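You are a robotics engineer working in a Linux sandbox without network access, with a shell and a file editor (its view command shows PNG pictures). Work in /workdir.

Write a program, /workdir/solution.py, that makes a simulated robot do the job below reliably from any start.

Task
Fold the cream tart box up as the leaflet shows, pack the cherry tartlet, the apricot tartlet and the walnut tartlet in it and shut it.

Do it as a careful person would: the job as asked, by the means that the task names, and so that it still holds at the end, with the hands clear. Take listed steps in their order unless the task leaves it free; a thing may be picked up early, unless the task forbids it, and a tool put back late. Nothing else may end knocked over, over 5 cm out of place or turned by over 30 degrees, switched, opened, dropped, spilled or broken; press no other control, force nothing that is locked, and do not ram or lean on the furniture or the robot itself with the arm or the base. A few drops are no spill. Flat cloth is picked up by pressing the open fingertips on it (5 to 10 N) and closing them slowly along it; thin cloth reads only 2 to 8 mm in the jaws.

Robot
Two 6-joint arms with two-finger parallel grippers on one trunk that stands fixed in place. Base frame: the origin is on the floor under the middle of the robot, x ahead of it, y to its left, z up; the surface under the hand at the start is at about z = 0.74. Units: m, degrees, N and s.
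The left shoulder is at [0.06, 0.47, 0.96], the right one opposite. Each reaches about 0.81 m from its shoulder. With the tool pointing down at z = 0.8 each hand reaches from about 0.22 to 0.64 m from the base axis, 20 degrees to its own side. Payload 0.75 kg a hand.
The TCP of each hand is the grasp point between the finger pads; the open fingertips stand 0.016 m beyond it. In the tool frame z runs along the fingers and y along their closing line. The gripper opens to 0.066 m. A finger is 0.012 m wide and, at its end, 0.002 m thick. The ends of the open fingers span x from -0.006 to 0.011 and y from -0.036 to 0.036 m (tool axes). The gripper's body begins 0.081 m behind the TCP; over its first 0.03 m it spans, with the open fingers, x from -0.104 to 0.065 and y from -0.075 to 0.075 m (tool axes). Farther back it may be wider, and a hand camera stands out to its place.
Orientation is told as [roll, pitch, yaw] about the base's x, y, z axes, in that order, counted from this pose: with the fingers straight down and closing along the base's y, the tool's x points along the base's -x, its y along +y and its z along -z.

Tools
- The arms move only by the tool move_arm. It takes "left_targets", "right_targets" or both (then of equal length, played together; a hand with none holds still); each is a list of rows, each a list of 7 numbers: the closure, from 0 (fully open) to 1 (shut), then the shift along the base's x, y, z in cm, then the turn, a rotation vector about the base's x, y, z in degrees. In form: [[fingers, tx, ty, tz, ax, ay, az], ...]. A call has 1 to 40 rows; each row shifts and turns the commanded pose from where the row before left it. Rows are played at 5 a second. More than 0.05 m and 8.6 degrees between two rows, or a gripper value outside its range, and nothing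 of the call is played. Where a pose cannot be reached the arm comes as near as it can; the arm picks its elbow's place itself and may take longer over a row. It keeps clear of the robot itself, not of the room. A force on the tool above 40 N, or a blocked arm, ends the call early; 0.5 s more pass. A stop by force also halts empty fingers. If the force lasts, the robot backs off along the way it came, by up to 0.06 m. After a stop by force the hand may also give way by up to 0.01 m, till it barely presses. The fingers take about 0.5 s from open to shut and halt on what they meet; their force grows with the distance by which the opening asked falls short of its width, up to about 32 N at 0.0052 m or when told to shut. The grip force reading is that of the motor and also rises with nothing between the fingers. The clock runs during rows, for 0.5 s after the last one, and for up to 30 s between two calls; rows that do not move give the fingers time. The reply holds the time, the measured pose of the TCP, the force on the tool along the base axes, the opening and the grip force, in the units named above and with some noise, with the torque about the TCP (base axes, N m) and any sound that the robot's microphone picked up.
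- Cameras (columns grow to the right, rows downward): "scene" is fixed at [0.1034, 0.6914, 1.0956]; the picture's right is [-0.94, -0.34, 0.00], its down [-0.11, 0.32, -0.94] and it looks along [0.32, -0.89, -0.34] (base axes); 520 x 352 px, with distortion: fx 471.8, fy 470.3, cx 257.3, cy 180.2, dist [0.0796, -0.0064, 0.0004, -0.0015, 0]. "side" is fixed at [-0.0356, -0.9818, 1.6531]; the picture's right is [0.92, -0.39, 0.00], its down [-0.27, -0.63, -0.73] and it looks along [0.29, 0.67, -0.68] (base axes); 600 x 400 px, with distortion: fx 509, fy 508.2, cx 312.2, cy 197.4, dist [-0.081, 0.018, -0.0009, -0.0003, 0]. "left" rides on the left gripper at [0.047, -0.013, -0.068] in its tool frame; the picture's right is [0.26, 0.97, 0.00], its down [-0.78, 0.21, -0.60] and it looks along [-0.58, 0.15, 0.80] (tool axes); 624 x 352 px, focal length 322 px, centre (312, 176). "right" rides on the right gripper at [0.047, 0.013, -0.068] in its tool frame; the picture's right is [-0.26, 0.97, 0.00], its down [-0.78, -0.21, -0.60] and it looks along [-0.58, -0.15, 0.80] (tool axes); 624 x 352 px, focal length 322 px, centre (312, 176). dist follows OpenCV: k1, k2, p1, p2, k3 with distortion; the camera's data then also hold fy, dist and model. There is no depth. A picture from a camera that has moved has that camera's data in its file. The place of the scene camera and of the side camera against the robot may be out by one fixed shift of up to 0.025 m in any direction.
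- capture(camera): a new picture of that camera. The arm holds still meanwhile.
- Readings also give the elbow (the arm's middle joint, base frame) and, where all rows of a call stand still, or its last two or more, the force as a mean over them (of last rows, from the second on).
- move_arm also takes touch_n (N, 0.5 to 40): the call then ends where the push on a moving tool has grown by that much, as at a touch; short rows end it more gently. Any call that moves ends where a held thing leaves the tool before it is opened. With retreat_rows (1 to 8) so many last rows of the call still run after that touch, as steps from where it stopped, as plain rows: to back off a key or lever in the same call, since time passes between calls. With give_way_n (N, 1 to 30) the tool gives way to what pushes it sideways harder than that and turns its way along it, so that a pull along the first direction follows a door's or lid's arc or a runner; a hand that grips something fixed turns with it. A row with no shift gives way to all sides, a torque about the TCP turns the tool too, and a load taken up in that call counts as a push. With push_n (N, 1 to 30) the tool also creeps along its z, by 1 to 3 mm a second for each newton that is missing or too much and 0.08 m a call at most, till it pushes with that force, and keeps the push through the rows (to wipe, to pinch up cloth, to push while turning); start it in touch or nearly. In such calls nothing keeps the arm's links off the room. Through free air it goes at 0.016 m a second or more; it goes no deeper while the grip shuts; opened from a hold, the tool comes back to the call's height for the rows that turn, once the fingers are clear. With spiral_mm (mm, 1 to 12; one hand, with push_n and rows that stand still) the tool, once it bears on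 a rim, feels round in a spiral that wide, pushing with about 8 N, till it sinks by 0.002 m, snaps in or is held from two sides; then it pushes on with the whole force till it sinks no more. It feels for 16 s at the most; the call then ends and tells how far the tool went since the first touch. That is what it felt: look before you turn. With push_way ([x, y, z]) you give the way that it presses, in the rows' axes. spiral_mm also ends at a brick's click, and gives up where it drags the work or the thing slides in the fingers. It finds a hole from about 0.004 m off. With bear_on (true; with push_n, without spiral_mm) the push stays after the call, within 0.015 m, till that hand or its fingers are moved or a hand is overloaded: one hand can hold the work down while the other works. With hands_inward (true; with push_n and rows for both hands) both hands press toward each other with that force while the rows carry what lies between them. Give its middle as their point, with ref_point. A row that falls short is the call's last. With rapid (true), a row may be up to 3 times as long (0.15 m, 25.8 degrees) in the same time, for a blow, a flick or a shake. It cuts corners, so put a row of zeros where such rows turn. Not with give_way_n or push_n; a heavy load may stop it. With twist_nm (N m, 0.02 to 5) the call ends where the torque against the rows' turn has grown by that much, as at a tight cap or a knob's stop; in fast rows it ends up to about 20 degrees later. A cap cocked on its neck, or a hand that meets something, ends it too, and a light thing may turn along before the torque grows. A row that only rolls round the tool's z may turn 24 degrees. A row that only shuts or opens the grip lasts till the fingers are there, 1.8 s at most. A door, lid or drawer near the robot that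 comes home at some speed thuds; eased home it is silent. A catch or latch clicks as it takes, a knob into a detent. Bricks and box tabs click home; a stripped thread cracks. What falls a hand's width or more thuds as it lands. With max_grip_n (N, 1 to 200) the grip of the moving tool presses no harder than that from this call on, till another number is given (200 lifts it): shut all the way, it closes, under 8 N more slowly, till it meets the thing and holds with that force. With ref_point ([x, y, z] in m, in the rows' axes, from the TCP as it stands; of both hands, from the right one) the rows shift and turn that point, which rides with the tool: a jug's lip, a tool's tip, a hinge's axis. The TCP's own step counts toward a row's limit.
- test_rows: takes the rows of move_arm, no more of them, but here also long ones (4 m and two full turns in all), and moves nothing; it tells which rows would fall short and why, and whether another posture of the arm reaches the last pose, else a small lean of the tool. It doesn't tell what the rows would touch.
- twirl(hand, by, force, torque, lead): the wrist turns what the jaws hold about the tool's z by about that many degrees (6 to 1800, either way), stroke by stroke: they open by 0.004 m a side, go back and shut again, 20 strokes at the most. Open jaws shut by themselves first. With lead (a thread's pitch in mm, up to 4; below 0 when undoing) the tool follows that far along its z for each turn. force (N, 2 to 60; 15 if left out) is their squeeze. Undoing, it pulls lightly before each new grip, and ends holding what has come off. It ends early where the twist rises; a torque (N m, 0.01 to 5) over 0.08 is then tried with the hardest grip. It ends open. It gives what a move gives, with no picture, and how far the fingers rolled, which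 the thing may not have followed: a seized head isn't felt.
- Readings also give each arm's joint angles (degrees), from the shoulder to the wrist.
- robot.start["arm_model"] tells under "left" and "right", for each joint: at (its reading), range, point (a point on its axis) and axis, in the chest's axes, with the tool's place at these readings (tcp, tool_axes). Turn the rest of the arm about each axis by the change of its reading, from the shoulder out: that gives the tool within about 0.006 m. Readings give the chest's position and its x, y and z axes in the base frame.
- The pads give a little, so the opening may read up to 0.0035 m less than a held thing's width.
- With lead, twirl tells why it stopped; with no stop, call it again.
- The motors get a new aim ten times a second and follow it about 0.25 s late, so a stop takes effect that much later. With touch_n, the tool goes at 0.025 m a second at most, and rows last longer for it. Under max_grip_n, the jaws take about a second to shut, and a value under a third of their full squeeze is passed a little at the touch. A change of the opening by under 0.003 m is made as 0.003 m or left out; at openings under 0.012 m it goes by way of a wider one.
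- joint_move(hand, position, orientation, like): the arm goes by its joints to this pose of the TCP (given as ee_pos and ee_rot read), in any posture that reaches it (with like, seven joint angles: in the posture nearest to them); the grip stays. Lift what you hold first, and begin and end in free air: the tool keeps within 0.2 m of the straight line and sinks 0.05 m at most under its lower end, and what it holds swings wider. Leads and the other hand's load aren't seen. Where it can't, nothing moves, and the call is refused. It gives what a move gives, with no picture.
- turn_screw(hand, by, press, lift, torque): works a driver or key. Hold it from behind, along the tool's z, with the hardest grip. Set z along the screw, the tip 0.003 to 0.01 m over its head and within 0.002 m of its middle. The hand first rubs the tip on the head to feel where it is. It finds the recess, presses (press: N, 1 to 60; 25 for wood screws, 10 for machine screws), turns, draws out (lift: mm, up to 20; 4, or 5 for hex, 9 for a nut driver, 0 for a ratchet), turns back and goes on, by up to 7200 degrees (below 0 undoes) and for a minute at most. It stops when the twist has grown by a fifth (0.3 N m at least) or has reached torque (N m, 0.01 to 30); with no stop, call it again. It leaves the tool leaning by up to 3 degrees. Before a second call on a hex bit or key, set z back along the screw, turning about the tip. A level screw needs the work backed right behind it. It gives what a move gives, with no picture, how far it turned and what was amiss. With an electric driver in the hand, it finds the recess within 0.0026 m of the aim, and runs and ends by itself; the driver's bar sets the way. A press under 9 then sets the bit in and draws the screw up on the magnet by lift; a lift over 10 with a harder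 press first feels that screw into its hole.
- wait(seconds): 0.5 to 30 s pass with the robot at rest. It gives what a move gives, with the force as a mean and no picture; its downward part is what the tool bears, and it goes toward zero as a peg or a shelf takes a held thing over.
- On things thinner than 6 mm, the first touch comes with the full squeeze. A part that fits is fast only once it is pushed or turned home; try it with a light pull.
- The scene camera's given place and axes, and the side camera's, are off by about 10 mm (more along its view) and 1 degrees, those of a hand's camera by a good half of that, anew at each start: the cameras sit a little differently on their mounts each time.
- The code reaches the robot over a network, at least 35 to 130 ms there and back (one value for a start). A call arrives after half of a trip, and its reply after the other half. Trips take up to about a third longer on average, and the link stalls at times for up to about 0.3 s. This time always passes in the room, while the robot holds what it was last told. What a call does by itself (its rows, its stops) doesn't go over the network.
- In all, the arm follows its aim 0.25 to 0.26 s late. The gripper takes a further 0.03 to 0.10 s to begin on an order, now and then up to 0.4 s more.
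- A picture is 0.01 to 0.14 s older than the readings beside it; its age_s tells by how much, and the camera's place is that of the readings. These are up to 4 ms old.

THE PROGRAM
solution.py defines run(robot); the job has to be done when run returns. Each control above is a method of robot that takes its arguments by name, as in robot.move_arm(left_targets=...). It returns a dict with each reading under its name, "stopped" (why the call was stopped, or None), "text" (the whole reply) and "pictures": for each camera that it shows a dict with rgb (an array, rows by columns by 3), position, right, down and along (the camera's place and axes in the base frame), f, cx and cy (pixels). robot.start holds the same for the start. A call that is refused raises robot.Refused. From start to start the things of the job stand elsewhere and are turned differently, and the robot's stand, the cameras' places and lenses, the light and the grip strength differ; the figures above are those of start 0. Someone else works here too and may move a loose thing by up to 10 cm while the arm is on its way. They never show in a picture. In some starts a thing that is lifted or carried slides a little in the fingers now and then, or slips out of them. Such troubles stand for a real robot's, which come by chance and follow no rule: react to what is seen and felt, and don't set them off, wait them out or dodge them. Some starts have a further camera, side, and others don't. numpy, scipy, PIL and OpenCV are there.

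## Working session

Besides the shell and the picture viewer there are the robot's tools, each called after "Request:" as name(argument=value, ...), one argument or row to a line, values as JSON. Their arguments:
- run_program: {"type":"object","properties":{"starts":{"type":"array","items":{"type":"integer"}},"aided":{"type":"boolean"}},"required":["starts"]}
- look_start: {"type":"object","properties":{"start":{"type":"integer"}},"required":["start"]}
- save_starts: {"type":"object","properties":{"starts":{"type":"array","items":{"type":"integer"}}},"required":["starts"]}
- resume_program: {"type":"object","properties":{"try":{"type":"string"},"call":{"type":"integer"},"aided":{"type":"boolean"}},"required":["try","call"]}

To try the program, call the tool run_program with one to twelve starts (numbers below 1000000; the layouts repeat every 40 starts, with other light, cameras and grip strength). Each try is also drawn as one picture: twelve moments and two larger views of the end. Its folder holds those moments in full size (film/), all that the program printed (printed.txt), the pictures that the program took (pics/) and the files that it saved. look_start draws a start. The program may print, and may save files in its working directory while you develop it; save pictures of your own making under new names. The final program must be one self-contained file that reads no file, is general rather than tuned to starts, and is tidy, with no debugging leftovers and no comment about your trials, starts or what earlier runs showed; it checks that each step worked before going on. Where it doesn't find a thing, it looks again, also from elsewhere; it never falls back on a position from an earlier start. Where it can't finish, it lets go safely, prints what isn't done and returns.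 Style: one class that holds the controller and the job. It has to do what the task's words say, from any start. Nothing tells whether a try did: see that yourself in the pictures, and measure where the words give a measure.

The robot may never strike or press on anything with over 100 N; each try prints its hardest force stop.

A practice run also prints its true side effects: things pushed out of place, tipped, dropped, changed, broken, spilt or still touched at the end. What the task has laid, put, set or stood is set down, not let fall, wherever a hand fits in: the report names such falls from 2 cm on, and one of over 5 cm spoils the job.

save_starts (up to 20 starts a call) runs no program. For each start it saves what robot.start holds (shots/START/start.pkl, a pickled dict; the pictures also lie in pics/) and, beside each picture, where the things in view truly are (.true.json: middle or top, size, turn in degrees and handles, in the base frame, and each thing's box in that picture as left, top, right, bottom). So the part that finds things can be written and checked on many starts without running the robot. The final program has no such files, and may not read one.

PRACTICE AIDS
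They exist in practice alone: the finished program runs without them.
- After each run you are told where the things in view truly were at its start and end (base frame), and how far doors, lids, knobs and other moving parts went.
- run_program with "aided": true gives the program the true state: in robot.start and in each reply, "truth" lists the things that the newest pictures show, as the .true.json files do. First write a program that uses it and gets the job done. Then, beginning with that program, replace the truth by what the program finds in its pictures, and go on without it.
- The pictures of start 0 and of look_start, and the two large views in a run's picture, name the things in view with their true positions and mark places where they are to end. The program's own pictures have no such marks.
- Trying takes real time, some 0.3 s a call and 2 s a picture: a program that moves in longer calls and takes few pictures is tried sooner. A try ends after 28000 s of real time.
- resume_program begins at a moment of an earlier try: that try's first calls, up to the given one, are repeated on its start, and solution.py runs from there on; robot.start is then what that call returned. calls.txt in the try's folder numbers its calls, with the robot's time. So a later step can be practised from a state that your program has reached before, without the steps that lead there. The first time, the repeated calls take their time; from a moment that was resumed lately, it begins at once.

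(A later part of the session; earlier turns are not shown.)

```bash
cd /workdir && ls src dev data && wc -l src/* && cat src/a_head* src/b_class* src/c_arm*
```

```text
data:
060_start8
061_start8
062_start8
063_start8
064_start8
065_start8
066_start8
067_start8
068_start8
069_start8
071_start14
071_start26
071_start3
071_start8
072_start12
072_start15
072_start2
072_start20
072_start22
072_start27
072_start30
072_start31
072_start39
072_start4
073_start11
073_start14
073_start3
074_start11
074_start14
074_start2
074_start4
076_start14
076_start2
076_start24
076_start3
076_start31
076_start4
079_start15
079_start2
079_start20
079_start24
079_start30
079_start31

dev:
an1.py
an10.py
an11.py
an12.py
an2.py
an3.py
an4.py
an5.py
an6.py
an7.py
an8.py
an9.py
b2.py
b3.py
base0.py
build.py
calib.pkl
dry.py
e10.py
e11.py
e12.py
e13.py
e14.py
e15.py
e16.py
e17.py
e18.py
e19.py
e2.py
e20.py
e21.py
e22.py
e23.py
e24.py
e25.py
e26.py
e27.py
e28.py
e29.py
e3.py
e30.py
e31.py
e32.py
e33.py
e34.py
e35.py
e36.py
e37.py
e38.py
e39.py
e4.py
e40.py
e41.py
e42.py
e43.py
e44.py
e45.py
e46.py
e47.py
e48.py
e49.py
e5.py
e50.py
e51.py
e6.py
e7.py
e8.py
e9.py
ed.py
fing.py
fing2.py
fing3.py
flat.py
flines.pkl
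geo.py
h.py
h2.py
h3.py
keep.sh
l.sh
lay.json
lay.py
lay2.py
leaf.py
lib0.py
lib1.py
m.py
map.py
mont.py
o.sh
off.py
p1.py
p2.py
poses.json
refit.py
s.sh
show.py
snaps.py
summ.py
t1.py
truthgeo.py
v.py

src:
a_head.py
b_class.py
c_arm.py
d_box.py
e_eyes.py
f_moves.py
g_job.py
  202 src/a_head.py
   15 src/b_class.py
  184 src/c_arm.py
   74 src/d_box.py
  288 src/e_eyes.py
  217 src/f_moves.py
  524 src/g_job.py
 1504 total
"""Fold the cream tart box as its leaflet shows, pack the three tartlets in it and shut it.

The hand cameras keep one estimate up to date: where the box lies, how far each crease is bent, and how far
each arm's readings are out. Every fold is planned from that estimate, overbent because card springs back,
and looked at again before the next one begins.
"""
import re
from contextlib import suppress
from types import SimpleNamespace

import cv2
import numpy as np
from scipy.spatial.transform import Rotation

LEFT, RIGHT = HANDS = ('left', 'right')
X, Y, Z = np.eye(3)
MM = 0.001
TABLE = 0.740
CARD = 0.003
SET = 0.59                               # the share of a held bend that the card keeps
STARTED, EAR_IN = 9, 78                  # degrees at which a side can be gripped, and an ear is in
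DOUBLED = 0.0095                         # the jaws shut to less than this on the rolled front wall
PINCH_AT = {'far': -114, 'near': 112}    # mm along a side where it is started off the table
BEND_AT = {'far': -50, 'near': 20}       # and where it is gripped to be bent
SPOTS = (36, -18, 3), (-44, -22, 3), (-4, 37, 3)    # for the tartlets, mm from the middle of the base
TRIES = 5

JOINTS = [0, 1, 3, 4, 5, 6]              # the third joint reading is a fixed dummy
OPEN = 0.066
TIP = np.array([0.0045, 0.0, 0.016])     # midway between the fingertips, tool axes
HAND = 0.216                             # from the wrist to the fingertips
STRETCHED, REACH = 0.606, 0.58           # from the shoulder to the wrist: at most, and with ease
TRUNK = 0.205                            # the box's walls keep beyond this x
KEEP_OUT = (0.755, 0.785, 0.84), (0.28, 0.25, 0.215)    # and at these heights the TCP keeps beyond these x

# How far a joint trails its command: friction (rad), and the parts that grow with the
# gravity torque of one kilogram at the hand (rad per N m); then its stiffness (N m per rad).
FRICTION = np.radians([0.275, 0.06, 0.55, 0.14, 0.177, 0.366])
LOAD_FRICTION = np.radians([0, 0.149, 0, 0, 0, 0])
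SAG = np.radians([0, 0.276, 0.139, 0.8, 0.175, 0])
STIFFNESS = np.array([65.0, 265.0, 227.0, 25.0, 45.0, 10.0])

# The estimate: the box's x, y and yaw; 14 crease angles; for each arm six joint errors, a shift of its base
# and one of its tool; and the shift and turn by which the camera is out in one picture alone.
BOX, CREASES, JITTER = slice(0, 3), slice(3, 17), slice(41, 47)
ARM = {LEFT: slice(17, 29), RIGHT: slice(29, 41)}
ARM_SPREAD = np.array([0.015, 0.008, 0.008, 0.05, 0.035, 0.04] + [0.004] * 3 + [0.001] * 3)
ARM_DRIFT = np.array([0.0002] * 3 + [0.0008] * 3 + [0.0003] * 3 + [0.0] * 3)
JITTER_SPREAD = np.array([0.0006] * 3 + [0.003] * 3)
SURE = 2.9                               # a crease known less well than by so many degrees is searched for

CELL = 0.002                             # the table as a grid
GRID = np.dstack(np.meshgrid(np.arange(0.1, 0.8, CELL), np.arange(-0.7, 0.6, CELL), indexing='ij'))


def unit(vector):
    vector = np.asarray(vector, float)
    return vector / np.maximum(np.linalg.norm(vector, axis=-1, keepdims=True), 1e-12)


def polar(radius, degrees):
    return radius * np.array([np.cos(np.radians(degrees)), np.sin(np.radians(degrees))])


def from_vector(vector):
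    return Rotation.from_rotvec(vector).as_matrix()


def to_vector(matrix):
    return Rotation.from_matrix(matrix).as_rotvec()


def turn(axis, degrees):
    return from_vector(np.radians(degrees) * unit(axis))


def tool_axes(roll_pitch_yaw):
    """The tool's axes (columns) for an orientation as the robot tells it."""
    return Rotation.from_euler('xyz', roll_pitch_yaw, degrees=True).as_matrix() @ np.diag([-1.0, 1.0, -1.0])


def hand_axes(back, facing):
    """Tool axes, given the way from the fingertips to the wrist and the side that the hand camera sees."""
    z = -unit(back)
    x = -unit(facing - z * (z @ facing))
    return np.column_stack([x, np.cross(z, x), z])


def pose(tip, axes, gap=None, force=(0, 0, 0), rows=1):
    """A pose of the fingertips, with the opening to ask for, the force to exert and the fewest rows to take."""
    return SimpleNamespace(tip=np.array(tip, float), axes=axes, gap=gap, force=np.array(force, float), rows=rows)


def shifted(start, shift=0.0, rows=1, force=(0, 0, 0), gap=None):
    return pose(start.tip + shift, start.axes, start.gap if gap is None else gap, force, rows)


def lattice(*ranges):
    """All combinations of the values, one to a row."""
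    return np.stack(np.meshgrid(*ranges, indexing='ij'), -1).reshape(-1, len(ranges))


def either_way(reach, step):
    return step * np.arange(-round(reach / step), round(reach / step) + 1)


def project(camera, points):
    local = (points - camera.place) @ camera.axes
    return camera.centre + camera.focal * local[..., :2] / np.maximum(local[..., 2:], 1e-3)


def sample(image, pixels):
    """The image's values at a table of pixels, with NaN outside it."""
    return cv2.remap(image, np.clip(pixels, -9, 9999).astype(np.float32), None, cv2.INTER_LINEAR, borderValue=np.nan)


def make_panels():
    """The blank in mm: u points away from the robot, v toward the front wall.

    Each panel has its parent, a point of its crease, its way outward from there, and its convex outline."""
    def mirrored(*half):
        return [*half, *[(-u, v) for u, v in half[::-1]]]

    def sided(sign, *outline):
        return [(sign * u, v) for u, v in outline[::sign]]

    panels = {
        'base': (None, (0, 0), (0, 0), mirrored((97.5, -91.6), (97.5, 91.6))),
        'front wall': ('base', (0, 91.6), (0, 1), mirrored((97.7, 91.6), (97.7, 141.6))),
        'wall top': ('front wall', (0, 141.6), (0, 1), mirrored((94.2, 141.6), (94.0, 148.5))),
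        'inner wall': ('wall top', (0, 148.5), (0, 1), mirrored((94.0, 148.5), (92.2, 194.9))),
        'back wall': ('base', (0, -91.6), (0, -1), mirrored((97.5, -141.6), (97.5, -91.6))),
        'lid': ('back wall', (0, -141.6), (0, -1), mirrored((93.3, -314), (93.3, -141.6))),
        'flap': ('lid', (0, -314), (0, -1), mirrored((77, -356.7), (88, -314)))}
    for side, sign in (('far', 1), ('near', -1)):
        panels[side + ' side'] = ('base', (sign * 97.5, 0), (sign, 0), sided(
            sign, (97.5, -88.4), (147.9, -88.4), (147.9, 88.4), (97.5, 88.4)))
        panels[side + ' front ear'] = (side + ' side', (sign * 97.5, 88.2), (0, 1), sided(
            sign, (99.8, 88.2), (146, 88.2), (146, 128.5), (136, 147), (99.8, 147)))
        panels[side + ' back ear'] = (side + ' side', (sign * 97.5, -88.2), (0, -1), sided(
            sign, (100, -145.9), (135.5, -145.9), (146, -126.5), (146, -88.2), (100, -88.2)))
        panels[side + ' wing'] = ('lid', (sign * 93, -141.6), (sign, 0), sided(
            sign, (93, -307.8), (135, -291.5), (135, -193), (122.6, -170.6), (111.5, -157.5), (101, -149.7), (93, -148)))
    return {name: SimpleNamespace(parent=parent, crease=np.array([*crease, 1.5]) * MM, out=np.array([*out, 0.0]),
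                                  outline=np.array(outline) * MM, number=number, index=2 + number)
            for number, (name, (parent, crease, out, outline)) in enumerate(panels.items())}


def make_slabs():
    """The blank as convex slabs (panels, tabs and slots) for casting rays, and points along the slabs' edges."""
    shapes = [(panel.number, panel.outline, True) for panel in PANELS.values()]
    corners = np.array([(1, -1), (1, 1), (-1, 1), (-1, -1)])
    for sign in (1, -1):
        shapes.append((PANELS['inner wall'].number, ((sign * 54.5, 196.4) + corners * (17, 1.5)) * MM, True))
        shapes.append((PANELS['base'].number, ((sign * 53.2, 84.65) + corners * (17.7, 1.95)) * MM, False))
    planes, points = [], []
    for owner, outline, card in shapes:
        top = CARD if card else 1.02 * CARD
        sides = [(*Z, top, card), (*-Z, 0, card)]
        for start, end in zip(outline, np.roll(outline, -1, 0)):
            along, length = unit(end - start), np.linalg.norm(end - start)
            out = np.array([along[1], -along[0]])
            joined = any(cv2.pointPolygonTest(np.float32(other / MM), tuple((start + end) / 2 / MM + out), True) > 0
                         for _, other, _ in shapes)
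            sides.append((*out, 0, out @ start, card and joined))
            count = int(length / 0.007)
            points += [(*(start + (k + 0.5) / count * (end - start)), z, *along, 0, owner, joined and card)
                       for k in range(count) for z in (0, top)]
        planes.append(sides + sides[:1] * (9 - len(sides)))
    planes, points = np.array(planes), np.array(points)
    return (SimpleNamespace(owner=[shape[0] for shape in shapes], normal=planes[..., :3], offset=planes[..., 3],
                            card=planes[..., 4] > 0),
            SimpleNamespace(point=points[:, :3], along=points[:, 3:6], owner=points[:, 6].astype(int),
                            crease=points[:, 7] > 0))


def make_chains():
    """For each panel, the panels whose creases move it."""
    chains = np.eye(len(PANELS), dtype=bool)
    for panel in PANELS.values():
        if panel.parent:
            chains[panel.number] |= chains[PANELS[panel.parent].number]
    return chains


def make_finger_edges():
    """Points on the outline of the open fingers as their camera sees it, and the outline's way there (tool axes)."""
    points, ways = [], []
    for sign in (-1, 1):
        corners = np.array([(15.3, 48.7, -14), (9.1, 36, 16), (9.1, 33, 16), (-0.4, 33, 16.1), (-13.1, 36.5, -18.9)])
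        corners = corners * (MM, sign * MM, MM)
        for start, count in ((0, 16), (2, 8), (3, 16)):
            way = corners[start + 1] - corners[start]
            points += [corners[start] + share * way for share in np.linspace(1 / count, 1 - 1 / count, count)]
            ways += [sign * unit(way)] * count
    return SimpleNamespace(point=np.array(points), along=np.array(ways))


PANELS = make_panels()
SLABS, EDGES = make_slabs()
CHAINS = make_chains()
FINGER_EDGES = make_finger_edges()


class Packer:
    """Controller and job."""

    def __init__(self, robot):
        self.robot, self.last = robot, robot.start
        self.state, spread = np.zeros(JITTER.stop), np.zeros(JITTER.stop)
        spread[CREASES], spread[ARM[LEFT]], spread[ARM[RIGHT]] = 0.002, ARM_SPREAD, ARM_SPREAD
        self.doubt = np.diag(spread ** 2)
        self.arms, self.mounts, self.card_tint = {}, {}, {}
        self.view = self.clearance = self.table_edge = None
        self.heard, self.packed, self.cramped, self.retrying = '', [], False, False
        for hand in HANDS:
            self.make_arm(hand)
    # ------------------------------------------------------------------ arms

    def make_arm(self, hand):
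        model = self.robot.start['arm_model'][hand]
        chest = np.array(self.last['chest position'])
        arm = SimpleNamespace(
            at=np.radians(model['at'])[JOINTS], limits=np.radians(model['range'])[JOINTS],
            points=np.array(model['point'])[JOINTS] + chest, axes=unit(np.array(model['axis'])[JOINTS]),
            tcp=np.array(model['tcp']) + chest, tool=from_vector(to_vector(np.array(model['tool_axes']).T)),
            closure=0.0, aim=None, going=np.zeros(6))
        arm.cross = np.cross(np.eye(3)[None], arm.axes[:, None])
        self.arms[hand] = arm
        self.anchor(hand)

    def forward(self, hand, q):
        """TCP, tool axes, Jacobian and joint places at these joint angles."""
        arm = self.arms[hand]
        angle = (q - arm.at)[:, None, None]
        steps = np.eye(3) + np.sin(angle) * arm.cross + (1 - np.cos(angle)) * arm.cross @ arm.cross
        rotation, shift = np.eye(3), np.zeros(3)
        places, axes = np.zeros((6, 3)), np.zeros((6, 3))
        for j in range(6):
            places[j], axes[j] = rotation @ arm.points[j] + shift, rotation @ arm.axes[j]
            rotation = rotation @ steps[j]
            shift = places[j] - rotation @ arm.points[j]
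        tcp = rotation @ arm.tcp + shift
        return tcp, rotation @ arm.tool, np.vstack([np.cross(axes, tcp - places).T, axes.T]), places

    def inverse(self, hand, tcp, axes, q):
        """Joint angles near q for a pose, or None."""
        limits = self.arms[hand].limits
        weight = np.array([1, 1, 1, 0.2, 0.2, 0.2])
        for _ in range(30):
            at, at_axes, jacobian, _ = self.forward(hand, q)
            error = np.r_[tcp - at, to_vector(axes @ at_axes.T)] * weight
            if np.linalg.norm(error) < 2e-5:
                return q
            jacobian = jacobian * weight[:, None]
            step = np.linalg.solve(jacobian.T @ jacobian + 1e-6 * np.eye(6), jacobian.T @ error)
            q = np.clip(q + step * min(1.0, 0.5 / np.abs(step).max()), limits[:, 0] + 0.05, limits[:, 1] - 0.05)
        return None

    def read_pose(self, hand):
        return np.array(self.last[hand + '_ee_pos']), tool_axes(self.last[hand + '_ee_rot'])

    def joints(self, hand):
        return np.radians(self.last[hand + '_joint angles'])[JOINTS]

    def gap(self, hand):
        return self.last[hand + '_finger_gap']

    def true_pose(self, hand, q=None, errors=None):
        """Where the fingertips truly are at these joint readings, and the tool's axes."""
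        errors = self.state[ARM[hand]] if errors is None else errors
        tcp, axes, _, _ = self.forward(hand, (self.joints(hand) if q is None else q) + errors[:6])
        return tcp + errors[6:9] + axes @ (errors[9:12] + TIP), axes

    def joints_for(self, hand, tip, axes, q):
        """The joint readings that truly put the fingertips at a pose, or None."""
        errors = self.state[ARM[hand]]
        q = self.inverse(hand, tip - errors[6:9] - axes @ (errors[9:12] + TIP), axes, q + errors[:6])
        return None if q is None else q - errors[:6]

    def lead(self, hand, q, going, force=None):
        """How far the joints must be commanded beyond q, going in these directions and exerting this force."""
        tcp, axes, jacobian, places = self.forward(hand, q)
        gravity = 9.81 * np.cross(jacobian[3:].T, tcp - 0.12 * axes[:, 2] - places)[:, 2]
        lead = SAG * gravity + (FRICTION + LOAD_FRICTION * np.abs(gravity)) * going
        if force is not None:
            lead = lead + jacobian.T @ np.r_[force, np.cross(axes @ TIP, force)] / STIFFNESS
        return lead

    def anchor(self, hand):
        """Take the commanded pose to be the one that holds the arm where it is."""
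        arm, q = self.arms[hand], self.joints(hand)
        arm.command = self.forward(hand, q + self.lead(hand, q, 0))[:2]
        arm.doubt = np.diag([0.004] * 3 + [0.006] * 3) ** 2

    def learn_command(self, hand, moved):
        """After a move through free air, the joints that moved tell where the command really lies."""
        arm, q = self.arms[hand], self.joints(hand)
        tcp, axes, jacobian, _ = self.forward(hand, q + self.lead(hand, q, arm.going))
        to_joints = np.linalg.pinv(jacobian, 1e-3)[moved]
        surprise = to_joints @ np.r_[tcp - arm.command[0], to_vector(axes @ arm.command[1].T)]
        arm.doubt = arm.doubt + np.diag([0.0005] * 3 + [0.0008] * 3) ** 2
        noise = to_joints @ np.diag([0.0006] * 3 + [0.002] * 3) ** 2 @ to_joints.T + 0.0012 ** 2 * np.eye(len(surprise))
        gain = arm.doubt @ to_joints.T @ np.linalg.inv(to_joints @ arm.doubt @ to_joints.T + noise)
        fix = gain @ surprise
        arm.doubt = arm.doubt - gain @ to_joints @ arm.doubt
        arm.command = arm.command[0] + fix[:3], from_vector(fix[3:]) @ arm.command[1]

    def call(self, name, **arguments):
        reply = getattr(self.robot, name)(**arguments)
        if 'clock' in reply:
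            self.last = reply
        self.heard += reply.get('heard') or ''
        return reply

    def plan(self, hand, way, step):
        """The commanded poses, row by row, for a way of poses, with the lead that the soft joints need."""
        arm = self.arms[hand]
        q = self.joints(hand)
        before = self.here(hand)
        closure, going = arm.closure, arm.going.copy()
        commands, travel, trailing = [], np.zeros(6), np.zeros(6)
        for goal in way:
            swing = to_vector(goal.axes @ before.axes.T)
            count = max(goal.rows, int(np.ceil(max(np.linalg.norm(goal.tip - before.tip) / step,
                                                   np.linalg.norm(swing) / min(4 * step, 0.11)))))
            closure = closure if goal.gap is None else float(np.clip(1 - goal.gap / OPEN, 0, 1))
            for share in np.arange(1, count + 1) / count:
                q_next = self.joints_for(hand, before.tip + share * (goal.tip - before.tip),
                                         from_vector(share * swing) @ before.axes, q)
                if q_next is None:
                    raise RuntimeError('the %s arm cannot reach there' % hand)
                change = q_next - q
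                moving = np.abs(change) > np.radians(0.03)
                travel = np.where(moving & (change * going <= 0), -trailing, travel) + np.abs(change)
                trailing = 0.5 * trailing + np.abs(change)
                going = np.where(moving, np.sign(change), going)
                q = q_next
                force = before.force + share * (goal.force - before.force)
                commands.append((*self.forward(hand, q + self.lead(hand, q, going, force))[:2], closure))
            before = goal
        return SimpleNamespace(commands=commands, going=going, aim=before, moved=travel > np.radians(0.5))

    def send(self, queue, options):
        """Play as much of a queue of commands (for each row, a command for each hand) as one call takes.

        Returns the reply and how many of the commands were played."""
        rows, done = {hand: [] for hand in queue[0]}, []
        for number, commands in enumerate(queue):
            steps = {hand: np.r_[100 * (tcp - self.arms[hand].command[0]),
                                 np.degrees(to_vector(axes @ self.arms[hand].command[1].T))]
                     for hand, (tcp, axes, _) in commands.items()}
            parts = 1 + int(max(max(np.linalg.norm(step[:3]) / 4.9, np.linalg.norm(step[3:]) / 8.5)
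                                for step in steps.values()))
            if len(done) + parts > 40:
                break
            done += [number] * parts
            for hand, (tcp, axes, closure) in commands.items():
                rows[hand] += [[closure, *(steps[hand] / parts).tolist()]] * parts
                self.arms[hand].command, self.arms[hand].closure = (tcp, axes), closure
        reply = self.call('move_arm', **{hand + '_targets': rows[hand] for hand in rows}, **options)
        row = re.search(r'row (\d+)', reply['stopped'] or '')
        return reply, done[min(int(row[1]), len(done)) - 1] if row else done[-1] + 1

    def move(self, ways, step=0.03, hold=0, free=False, **options):
        """Play a way for one hand or for both. `free`: it ends in free air."""
        plans = {hand: self.plan(hand, way, step) for hand, way in ways.items()}
        length = max(len(plan.commands) for plan in plans.values()) + hold
        queue = [{hand: plan.commands[min(row, len(plan.commands) - 1)] for hand, plan in plans.items()}
                 for row in range(length)]
        while queue:
            reply, played = self.send(queue, options)
            queue = queue[played:]
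            if reply['stopped']:
                self.recover([hand for hand in HANDS if hand not in plans])
            if 'out of reach' in reply['text'] or (reply['stopped'] and 'left the tool' not in reply['stopped']):
                for hand in plans:
                    self.arms[hand].aim = None
                    if not reply['stopped']:
                        self.anchor(hand)
                raise RuntimeError(reply['stopped'] or 'an arm fell short')
        for hand, plan in plans.items():
            self.arms[hand].going, self.arms[hand].aim = plan.going, plan.aim
            if free and plan.moved.any():
                self.learn_command(hand, plan.moved)

    def recover(self, resting):
        """A stop sets both hands' commands to where the hands are. Give the resting ones theirs back."""
        wanted = {hand: (*self.arms[hand].command, self.arms[hand].closure) for hand in resting}
        for hand in HANDS:
            self.anchor(hand)
        if wanted:
            self.send([wanted] * 2, {})

    def settle(self, hand, within=0.0012):
        """Trim the hand onto its aim, in free air."""
        aim = self.arms[hand].aim
        for _ in range(3):
            if aim is None or np.linalg.norm(self.true_pose(hand)[0] - aim.tip) < within:
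                break
            self.move({hand: [pose(aim.tip, aim.axes, rows=1)]}, hold=1, free=True)
```

```bash
cd /workdir && cat src/f_moves*
```

```text
    # ------------------------------------------------------------------ moves

    def go(self, hand, *way, **options):
        self.move({hand: way}, **options)

    def here(self, hand):
        return self.arms[hand].aim or pose(*self.true_pose(hand))

    def pause(self, seconds):
        self.call('wait', seconds=seconds)

    def within_reach(self, hand, goal):
        """The pose, drawn toward the shoulder if the arm is too short for it."""
        wrist = goal.tip - HAND * goal.axes[:, 2] - self.arms[hand].points[1]
        excess = np.linalg.norm(wrist[:2]) - np.sqrt((REACH + 0.01) ** 2 - wrist[2] ** 2)
        return shifted(goal, -max(excess, 0) * unit(wrist * (1, 1, 0)), goal.rows)

    def travel(self, hand, goal, height=0.12):
        """Go to a pose in free air by way of a safe height."""
        start, level = self.here(hand), TABLE + height
        way = [pose([*start.tip[:2], level], start.axes)] if start.tip[2] < level else []
        over = pose([*goal.tip[:2], max(level, goal.tip[2])], goal.axes, goal.gap)
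        way += self.unwound(hand, way[-1] if way else start, over) + [shifted(goal)] * 2
        self.go(hand, *[self.within_reach(hand, step) for step in way], free=True)

    def unwound(self, hand, start, goal):
        """Poses on a straight line that roll the wrist the way round that its range allows."""
        shoulder, ends = self.arms[hand].points[1], []
        for end in (start, goal):
            wrist = end.tip - HAND * end.axes[:, 2]
            heading = np.arctan2(wrist[1] - shoulder[1], wrist[0] - shoulder[0])
            tilt = Rotation.align_vectors([end.axes[:, 2]], [-Z])[0]
            level = tilt.inv().as_matrix() @ end.axes
            roll = (np.arctan2(-level[1, 0], -level[0, 0]) - heading + np.pi) % (2 * np.pi) - np.pi
            ends.append(np.r_[end.tip, tilt.as_rotvec(), heading + roll])
        return [pose(now[:3], from_vector(now[3:6]) @ tool_axes([0, 0, np.degrees(now[6])]), goal.gap)
                for now in np.linspace(*ends, 5)[1:]]

    def park(self, hand):
        side = 1 if hand == LEFT else -1
        goal = pose([0.3, 0.3 * side, 1.03], tool_axes([0, 0, -35 * side]), OPEN)
        if np.linalg.norm(self.here(hand).tip - goal.tip) > 0.02 or self.gap(hand) < 0.06:
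            self.travel(hand, goal, self.headroom())

    def headroom(self):
        """A height over the table at which the hands pass over the box."""
        return max(self.box_points()[:, 2].max() - TABLE, 0.04) + 0.05

    def look_at(self, hand, target, facing, height, aside=0.1, reach=0.13):
        """Look at a point from so far above it and back from it, as near to that as the arm reaches."""
        shoulder = self.arms[hand].points[1]
        wrist = target + (height + HAND) * Z - aside * facing - shoulder
        wrist[:2] = unit(wrist[:2]) * np.clip(np.linalg.norm(wrist[:2]), 0.2, np.sqrt(0.55 ** 2 - wrist[2] ** 2))
        axes = hand_axes(shoulder + wrist - target, facing) @ turn(Y, 15)
        self.travel(hand, pose(shoulder + wrist + HAND * axes[:, 2], axes, OPEN), self.headroom())
        return self.look(hand, reach)

    def survey(self, hand, *names, v=0):
        """Find the box and the angles of these creases, from more places than one if need be."""
        ahead = -Y if hand == LEFT else Y
        places = ((ahead, 0.28, 0.12), (X, 0.3, 0.1), (unit(ahead + X), 0.25, 0.2), (unit(ahead - X), 0.33, 0.05))
        found = False
        for reach in (0.13, 0.25):
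            for facing, height, aside in places:
                found = self.look_at(hand, self.box_point(0, v), facing, max(height, self.headroom()), aside, reach) or found
                if found and all(self.spread(name) < SURE for name in names):
                    return
            if found:
                return
        raise RuntimeError('the box is not to be seen')

    def aim(self, hand, target, shift, height=None):
        """Go near the pose that `target` gives, look at the box from there, and return the pose as it then is."""
        planned = target()
        self.travel(hand, shifted(planned, shift, gap=OPEN), height or self.headroom())
        if not self.look(hand) or np.linalg.norm(target().tip - planned.tip) > 0.025:
            raise RuntimeError('the box is not as it was')
        return target()

    def come_down(self, hand, goal, last=0.010):
        """Sink to just above a pose and trim the hand's place there."""
        self.go(hand, shifted(goal, (last + 0.02) * Z), shifted(goal, last * Z, 3), hold=1, free=True)
        self.settle(hand, 0.002)

    def grip_card(self, hand, goal, force=25):
        """Shut the jaws on the faces of a panel."""
        self.go(hand, shifted(goal, rows=3, gap=0.0005), hold=2, max_grip_n=force)
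        self.check_card(hand)

    def check_card(self, hand):
        if not 0.0008 < self.gap(hand) < 0.011:
            raise RuntimeError('the %s hand holds no card' % hand)

    def let_go(self, hand, gap=0.03, rise=0.04):
        here = self.here(hand)
        self.go(hand, shifted(here, rows=4, gap=gap), shifted(here, -rise * here.axes[:, 2], 2, gap=gap), free=True)
        self.touched()

    def lift_off(self, hand, rise=0.05):
        here = self.here(hand)
        self.go(hand, shifted(here, rows=2), shifted(here, 0.008 * Z, 2), shifted(here, rise * Z, 2), free=True)
        self.touched()

    def pressing(self, hand, u, v, lean):
        """The shut fingers on the flat card, leaning toward the hand's own side."""
        axes, side = self.box_axes(), 1 if hand == LEFT else -1
        return pose(self.box_point(u, v, 3 + 2 * np.sin(np.radians(lean))),
                    hand_axes(axes @ np.r_[0, polar(1, 90 - side * lean)], axes[:, 0]), 0.0)

    def hold_down(self, hand, u, v, lean, press=15, height=None):
        goal = self.aim(hand, lambda: self.pressing(hand, u, v, lean), 0.085 * Z, height)
        self.go(hand, shifted(goal, 0.08 * Z, 3), max_grip_n=200)
        self.come_down(hand, goal)
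        self.go(hand, shifted(goal, rows=2), shifted(goal, rows=2, force=-press * Z))

    def withdraw(self):
        """Open both hands and draw them back along their fingers, clear of the box."""
        for hand in HANDS:
            self.arms[hand].aim = None
            here = self.here(hand)
            if here.tip[2] < TABLE + self.headroom():
                gap = min(self.gap(hand) + 0.016, OPEN)
                away = self.within_reach(hand, shifted(here, 0.01 * Z - 0.05 * here.axes[:, 2], 4))
                with suppress(RuntimeError):
                    self.go(hand, shifted(here, rows=4, gap=gap), away, max_grip_n=200)
        for hand in HANDS:
            with suppress(RuntimeError):
                self.park(hand)
        self.touched()

    # ------------------------------------------------------------------ placing the box

    def strain(self, hand, tcps, wrists):
        """How far poses are from being easy for an arm: in reach, off the trunk, and with the wrist well bent."""
        ways = wrists - self.arms[hand].points[1]
        lengths = np.linalg.norm(ways, axis=1, keepdims=True)
        pitches = np.arcsin(ways[:, 2:] / lengths) - np.arccos(np.minimum(lengths / STRETCHED, 1))
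        forearms = unit(ways * (1, 1, 0)) * np.cos(pitches) + Z * np.sin(pitches)
        bends = np.degrees(np.arccos(np.sum(forearms * unit(tcps - wrists), 1)))
        return np.maximum([lengths[:, 0] - REACH, np.interp(tcps[:, 2], *KEEP_OUT) - tcps[:, 0],
                           (np.abs(bends - 66) - 54) * MM], 0).sum(0)

    def station(self, wanted, work, swing=12):
        """The place (x, y, yaw) nearest to the wanted one where the box is clear of other things,
        and where the hands reach and have room for these (hand, pose) pairs."""
        def placed(points):
            in_box = (np.array(points) - self.box_point()) @ self.box_axes()
            return np.einsum('kij,nj->kni', rotations, in_box) + middles[:, None]

        changes = lattice(either_way(0.1, 0.01), either_way(0.16, 0.01), np.radians(either_way(swing, 4)))
        places = np.array([*wanted[:2], np.radians(wanted[2])]) + changes
        rotations, middles = from_vector(places[:, 2:] * Z), np.c_[places[:, :2], np.full(len(places), TABLE)]
        solid = list(self.box_points()[::7])
        box = placed(solid)
        fault = 3 * np.max((TRUNK - box[..., 0]) * (np.abs(box[..., 2] - TABLE - 0.045) < 0.03), 1, initial=0)
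        fault += np.maximum(self.table_edge + 0.065 - places[:, 0], 0)
        for hand, goal in work:
            solid += [goal.tip + goal.axes @ (x, sign * y, -up) for sign in (-1, 1) for y, up in (
                (goal.gap / 2 + 0.003, 0), (goal.gap / 2 + 0.02, 0.035), (0.075, 0.097)) for x in (-0.3 * up, 0.2 * up)]
            tcps, wrists = placed([goal.tip - goal.axes @ TIP, goal.tip - HAND * goal.axes[:, 2]]).transpose(1, 0, 2)
            fault += 3 * self.strain(hand, tcps, wrists)
            if goal.tip[2] < TABLE + 0.01:
                fault += np.maximum(self.table_edge + 0.02 + goal.gap / 2 - tcps[:, 0], 0)
        cells = (placed([point for point in solid if point[2] < TABLE + 0.028])[..., :2] - GRID[0, 0]) / CELL
        fault += np.maximum(0.012 - np.fmin.reduce(sample(self.clearance, cells[..., ::-1]), 1), 0)
        best = np.argmin(25 * fault + np.linalg.norm(changes * (1, 1, 0.25), axis=1))
        self.cramped = fault[best] > 0.004
        return places[best]

    def is_at(self, place, within=0.015):
        return np.linalg.norm((place - self.state[BOX]) * (1, 1, 0.12)) < within

    def carry_box(self, hand, place):
        """Slide the box, which the hand holds by a wall, to a new place."""
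        here, (tip, _) = self.here(hand), self.true_pose(hand)
        swing, middle = from_vector((place[2] - self.state[2]) * Z), self.box_point()
        self.go(hand, pose(np.r_[place[:2], TABLE] + swing @ (here.tip - middle), swing @ here.axes, rows=3), step=0.012)
        self.state[BOX] = *(self.true_pose(hand)[0] + swing @ (middle - tip))[:2], place[2]
        self.touched()
        self.check_card(hand)

    def drag_blank(self, place):
        """Slide the flat blank over the table under the pressing fingertips."""
        def on_base():
            return pose(self.box_point(0, -60, 3), self.box_axes() @ tool_axes([0, 0, 90]), OPEN)

        start = self.aim(RIGHT, on_base, 0.1 * Z)
        self.come_down(RIGHT, start)
        self.state[BOX] = place
        end = on_base()
        force = 4 * unit(end.tip - start.tip) - 17 * Z
        self.go(RIGHT, shifted(start, 0, 2, -17 * Z), shifted(start, 0, 1, force), shifted(end, 0, 5, force), step=0.015)
        self.arms[RIGHT].aim.tip[:2] = self.true_pose(RIGHT)[0][:2]
        self.lift_off(RIGHT)

    def on_far_side(self):
        return self.astride(self.crease('far side', 30), polar(24, 100), -10, gap=34)

    def take_far_side(self):
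        goal = self.aim(RIGHT, self.on_far_side, 0.055 * Z)
        self.go(RIGHT, shifted(goal, 0.04 * Z), goal, hold=1, free=True)
        self.grip_card(RIGHT, goal)

    def bring_box(self, place, within=0.015):
        """Have the right hand bring the open box to a place, unless it is there."""
        for _ in range(4):
            if self.is_at(place, within):
                return
            self.park(LEFT)
            if self.angle('far side') < 60:
                self.drag_blank(place)
            else:
                self.take_far_side()
                self.carry_box(RIGHT, place)
                self.let_go(RIGHT)
            self.survey(RIGHT, v=-30)
```

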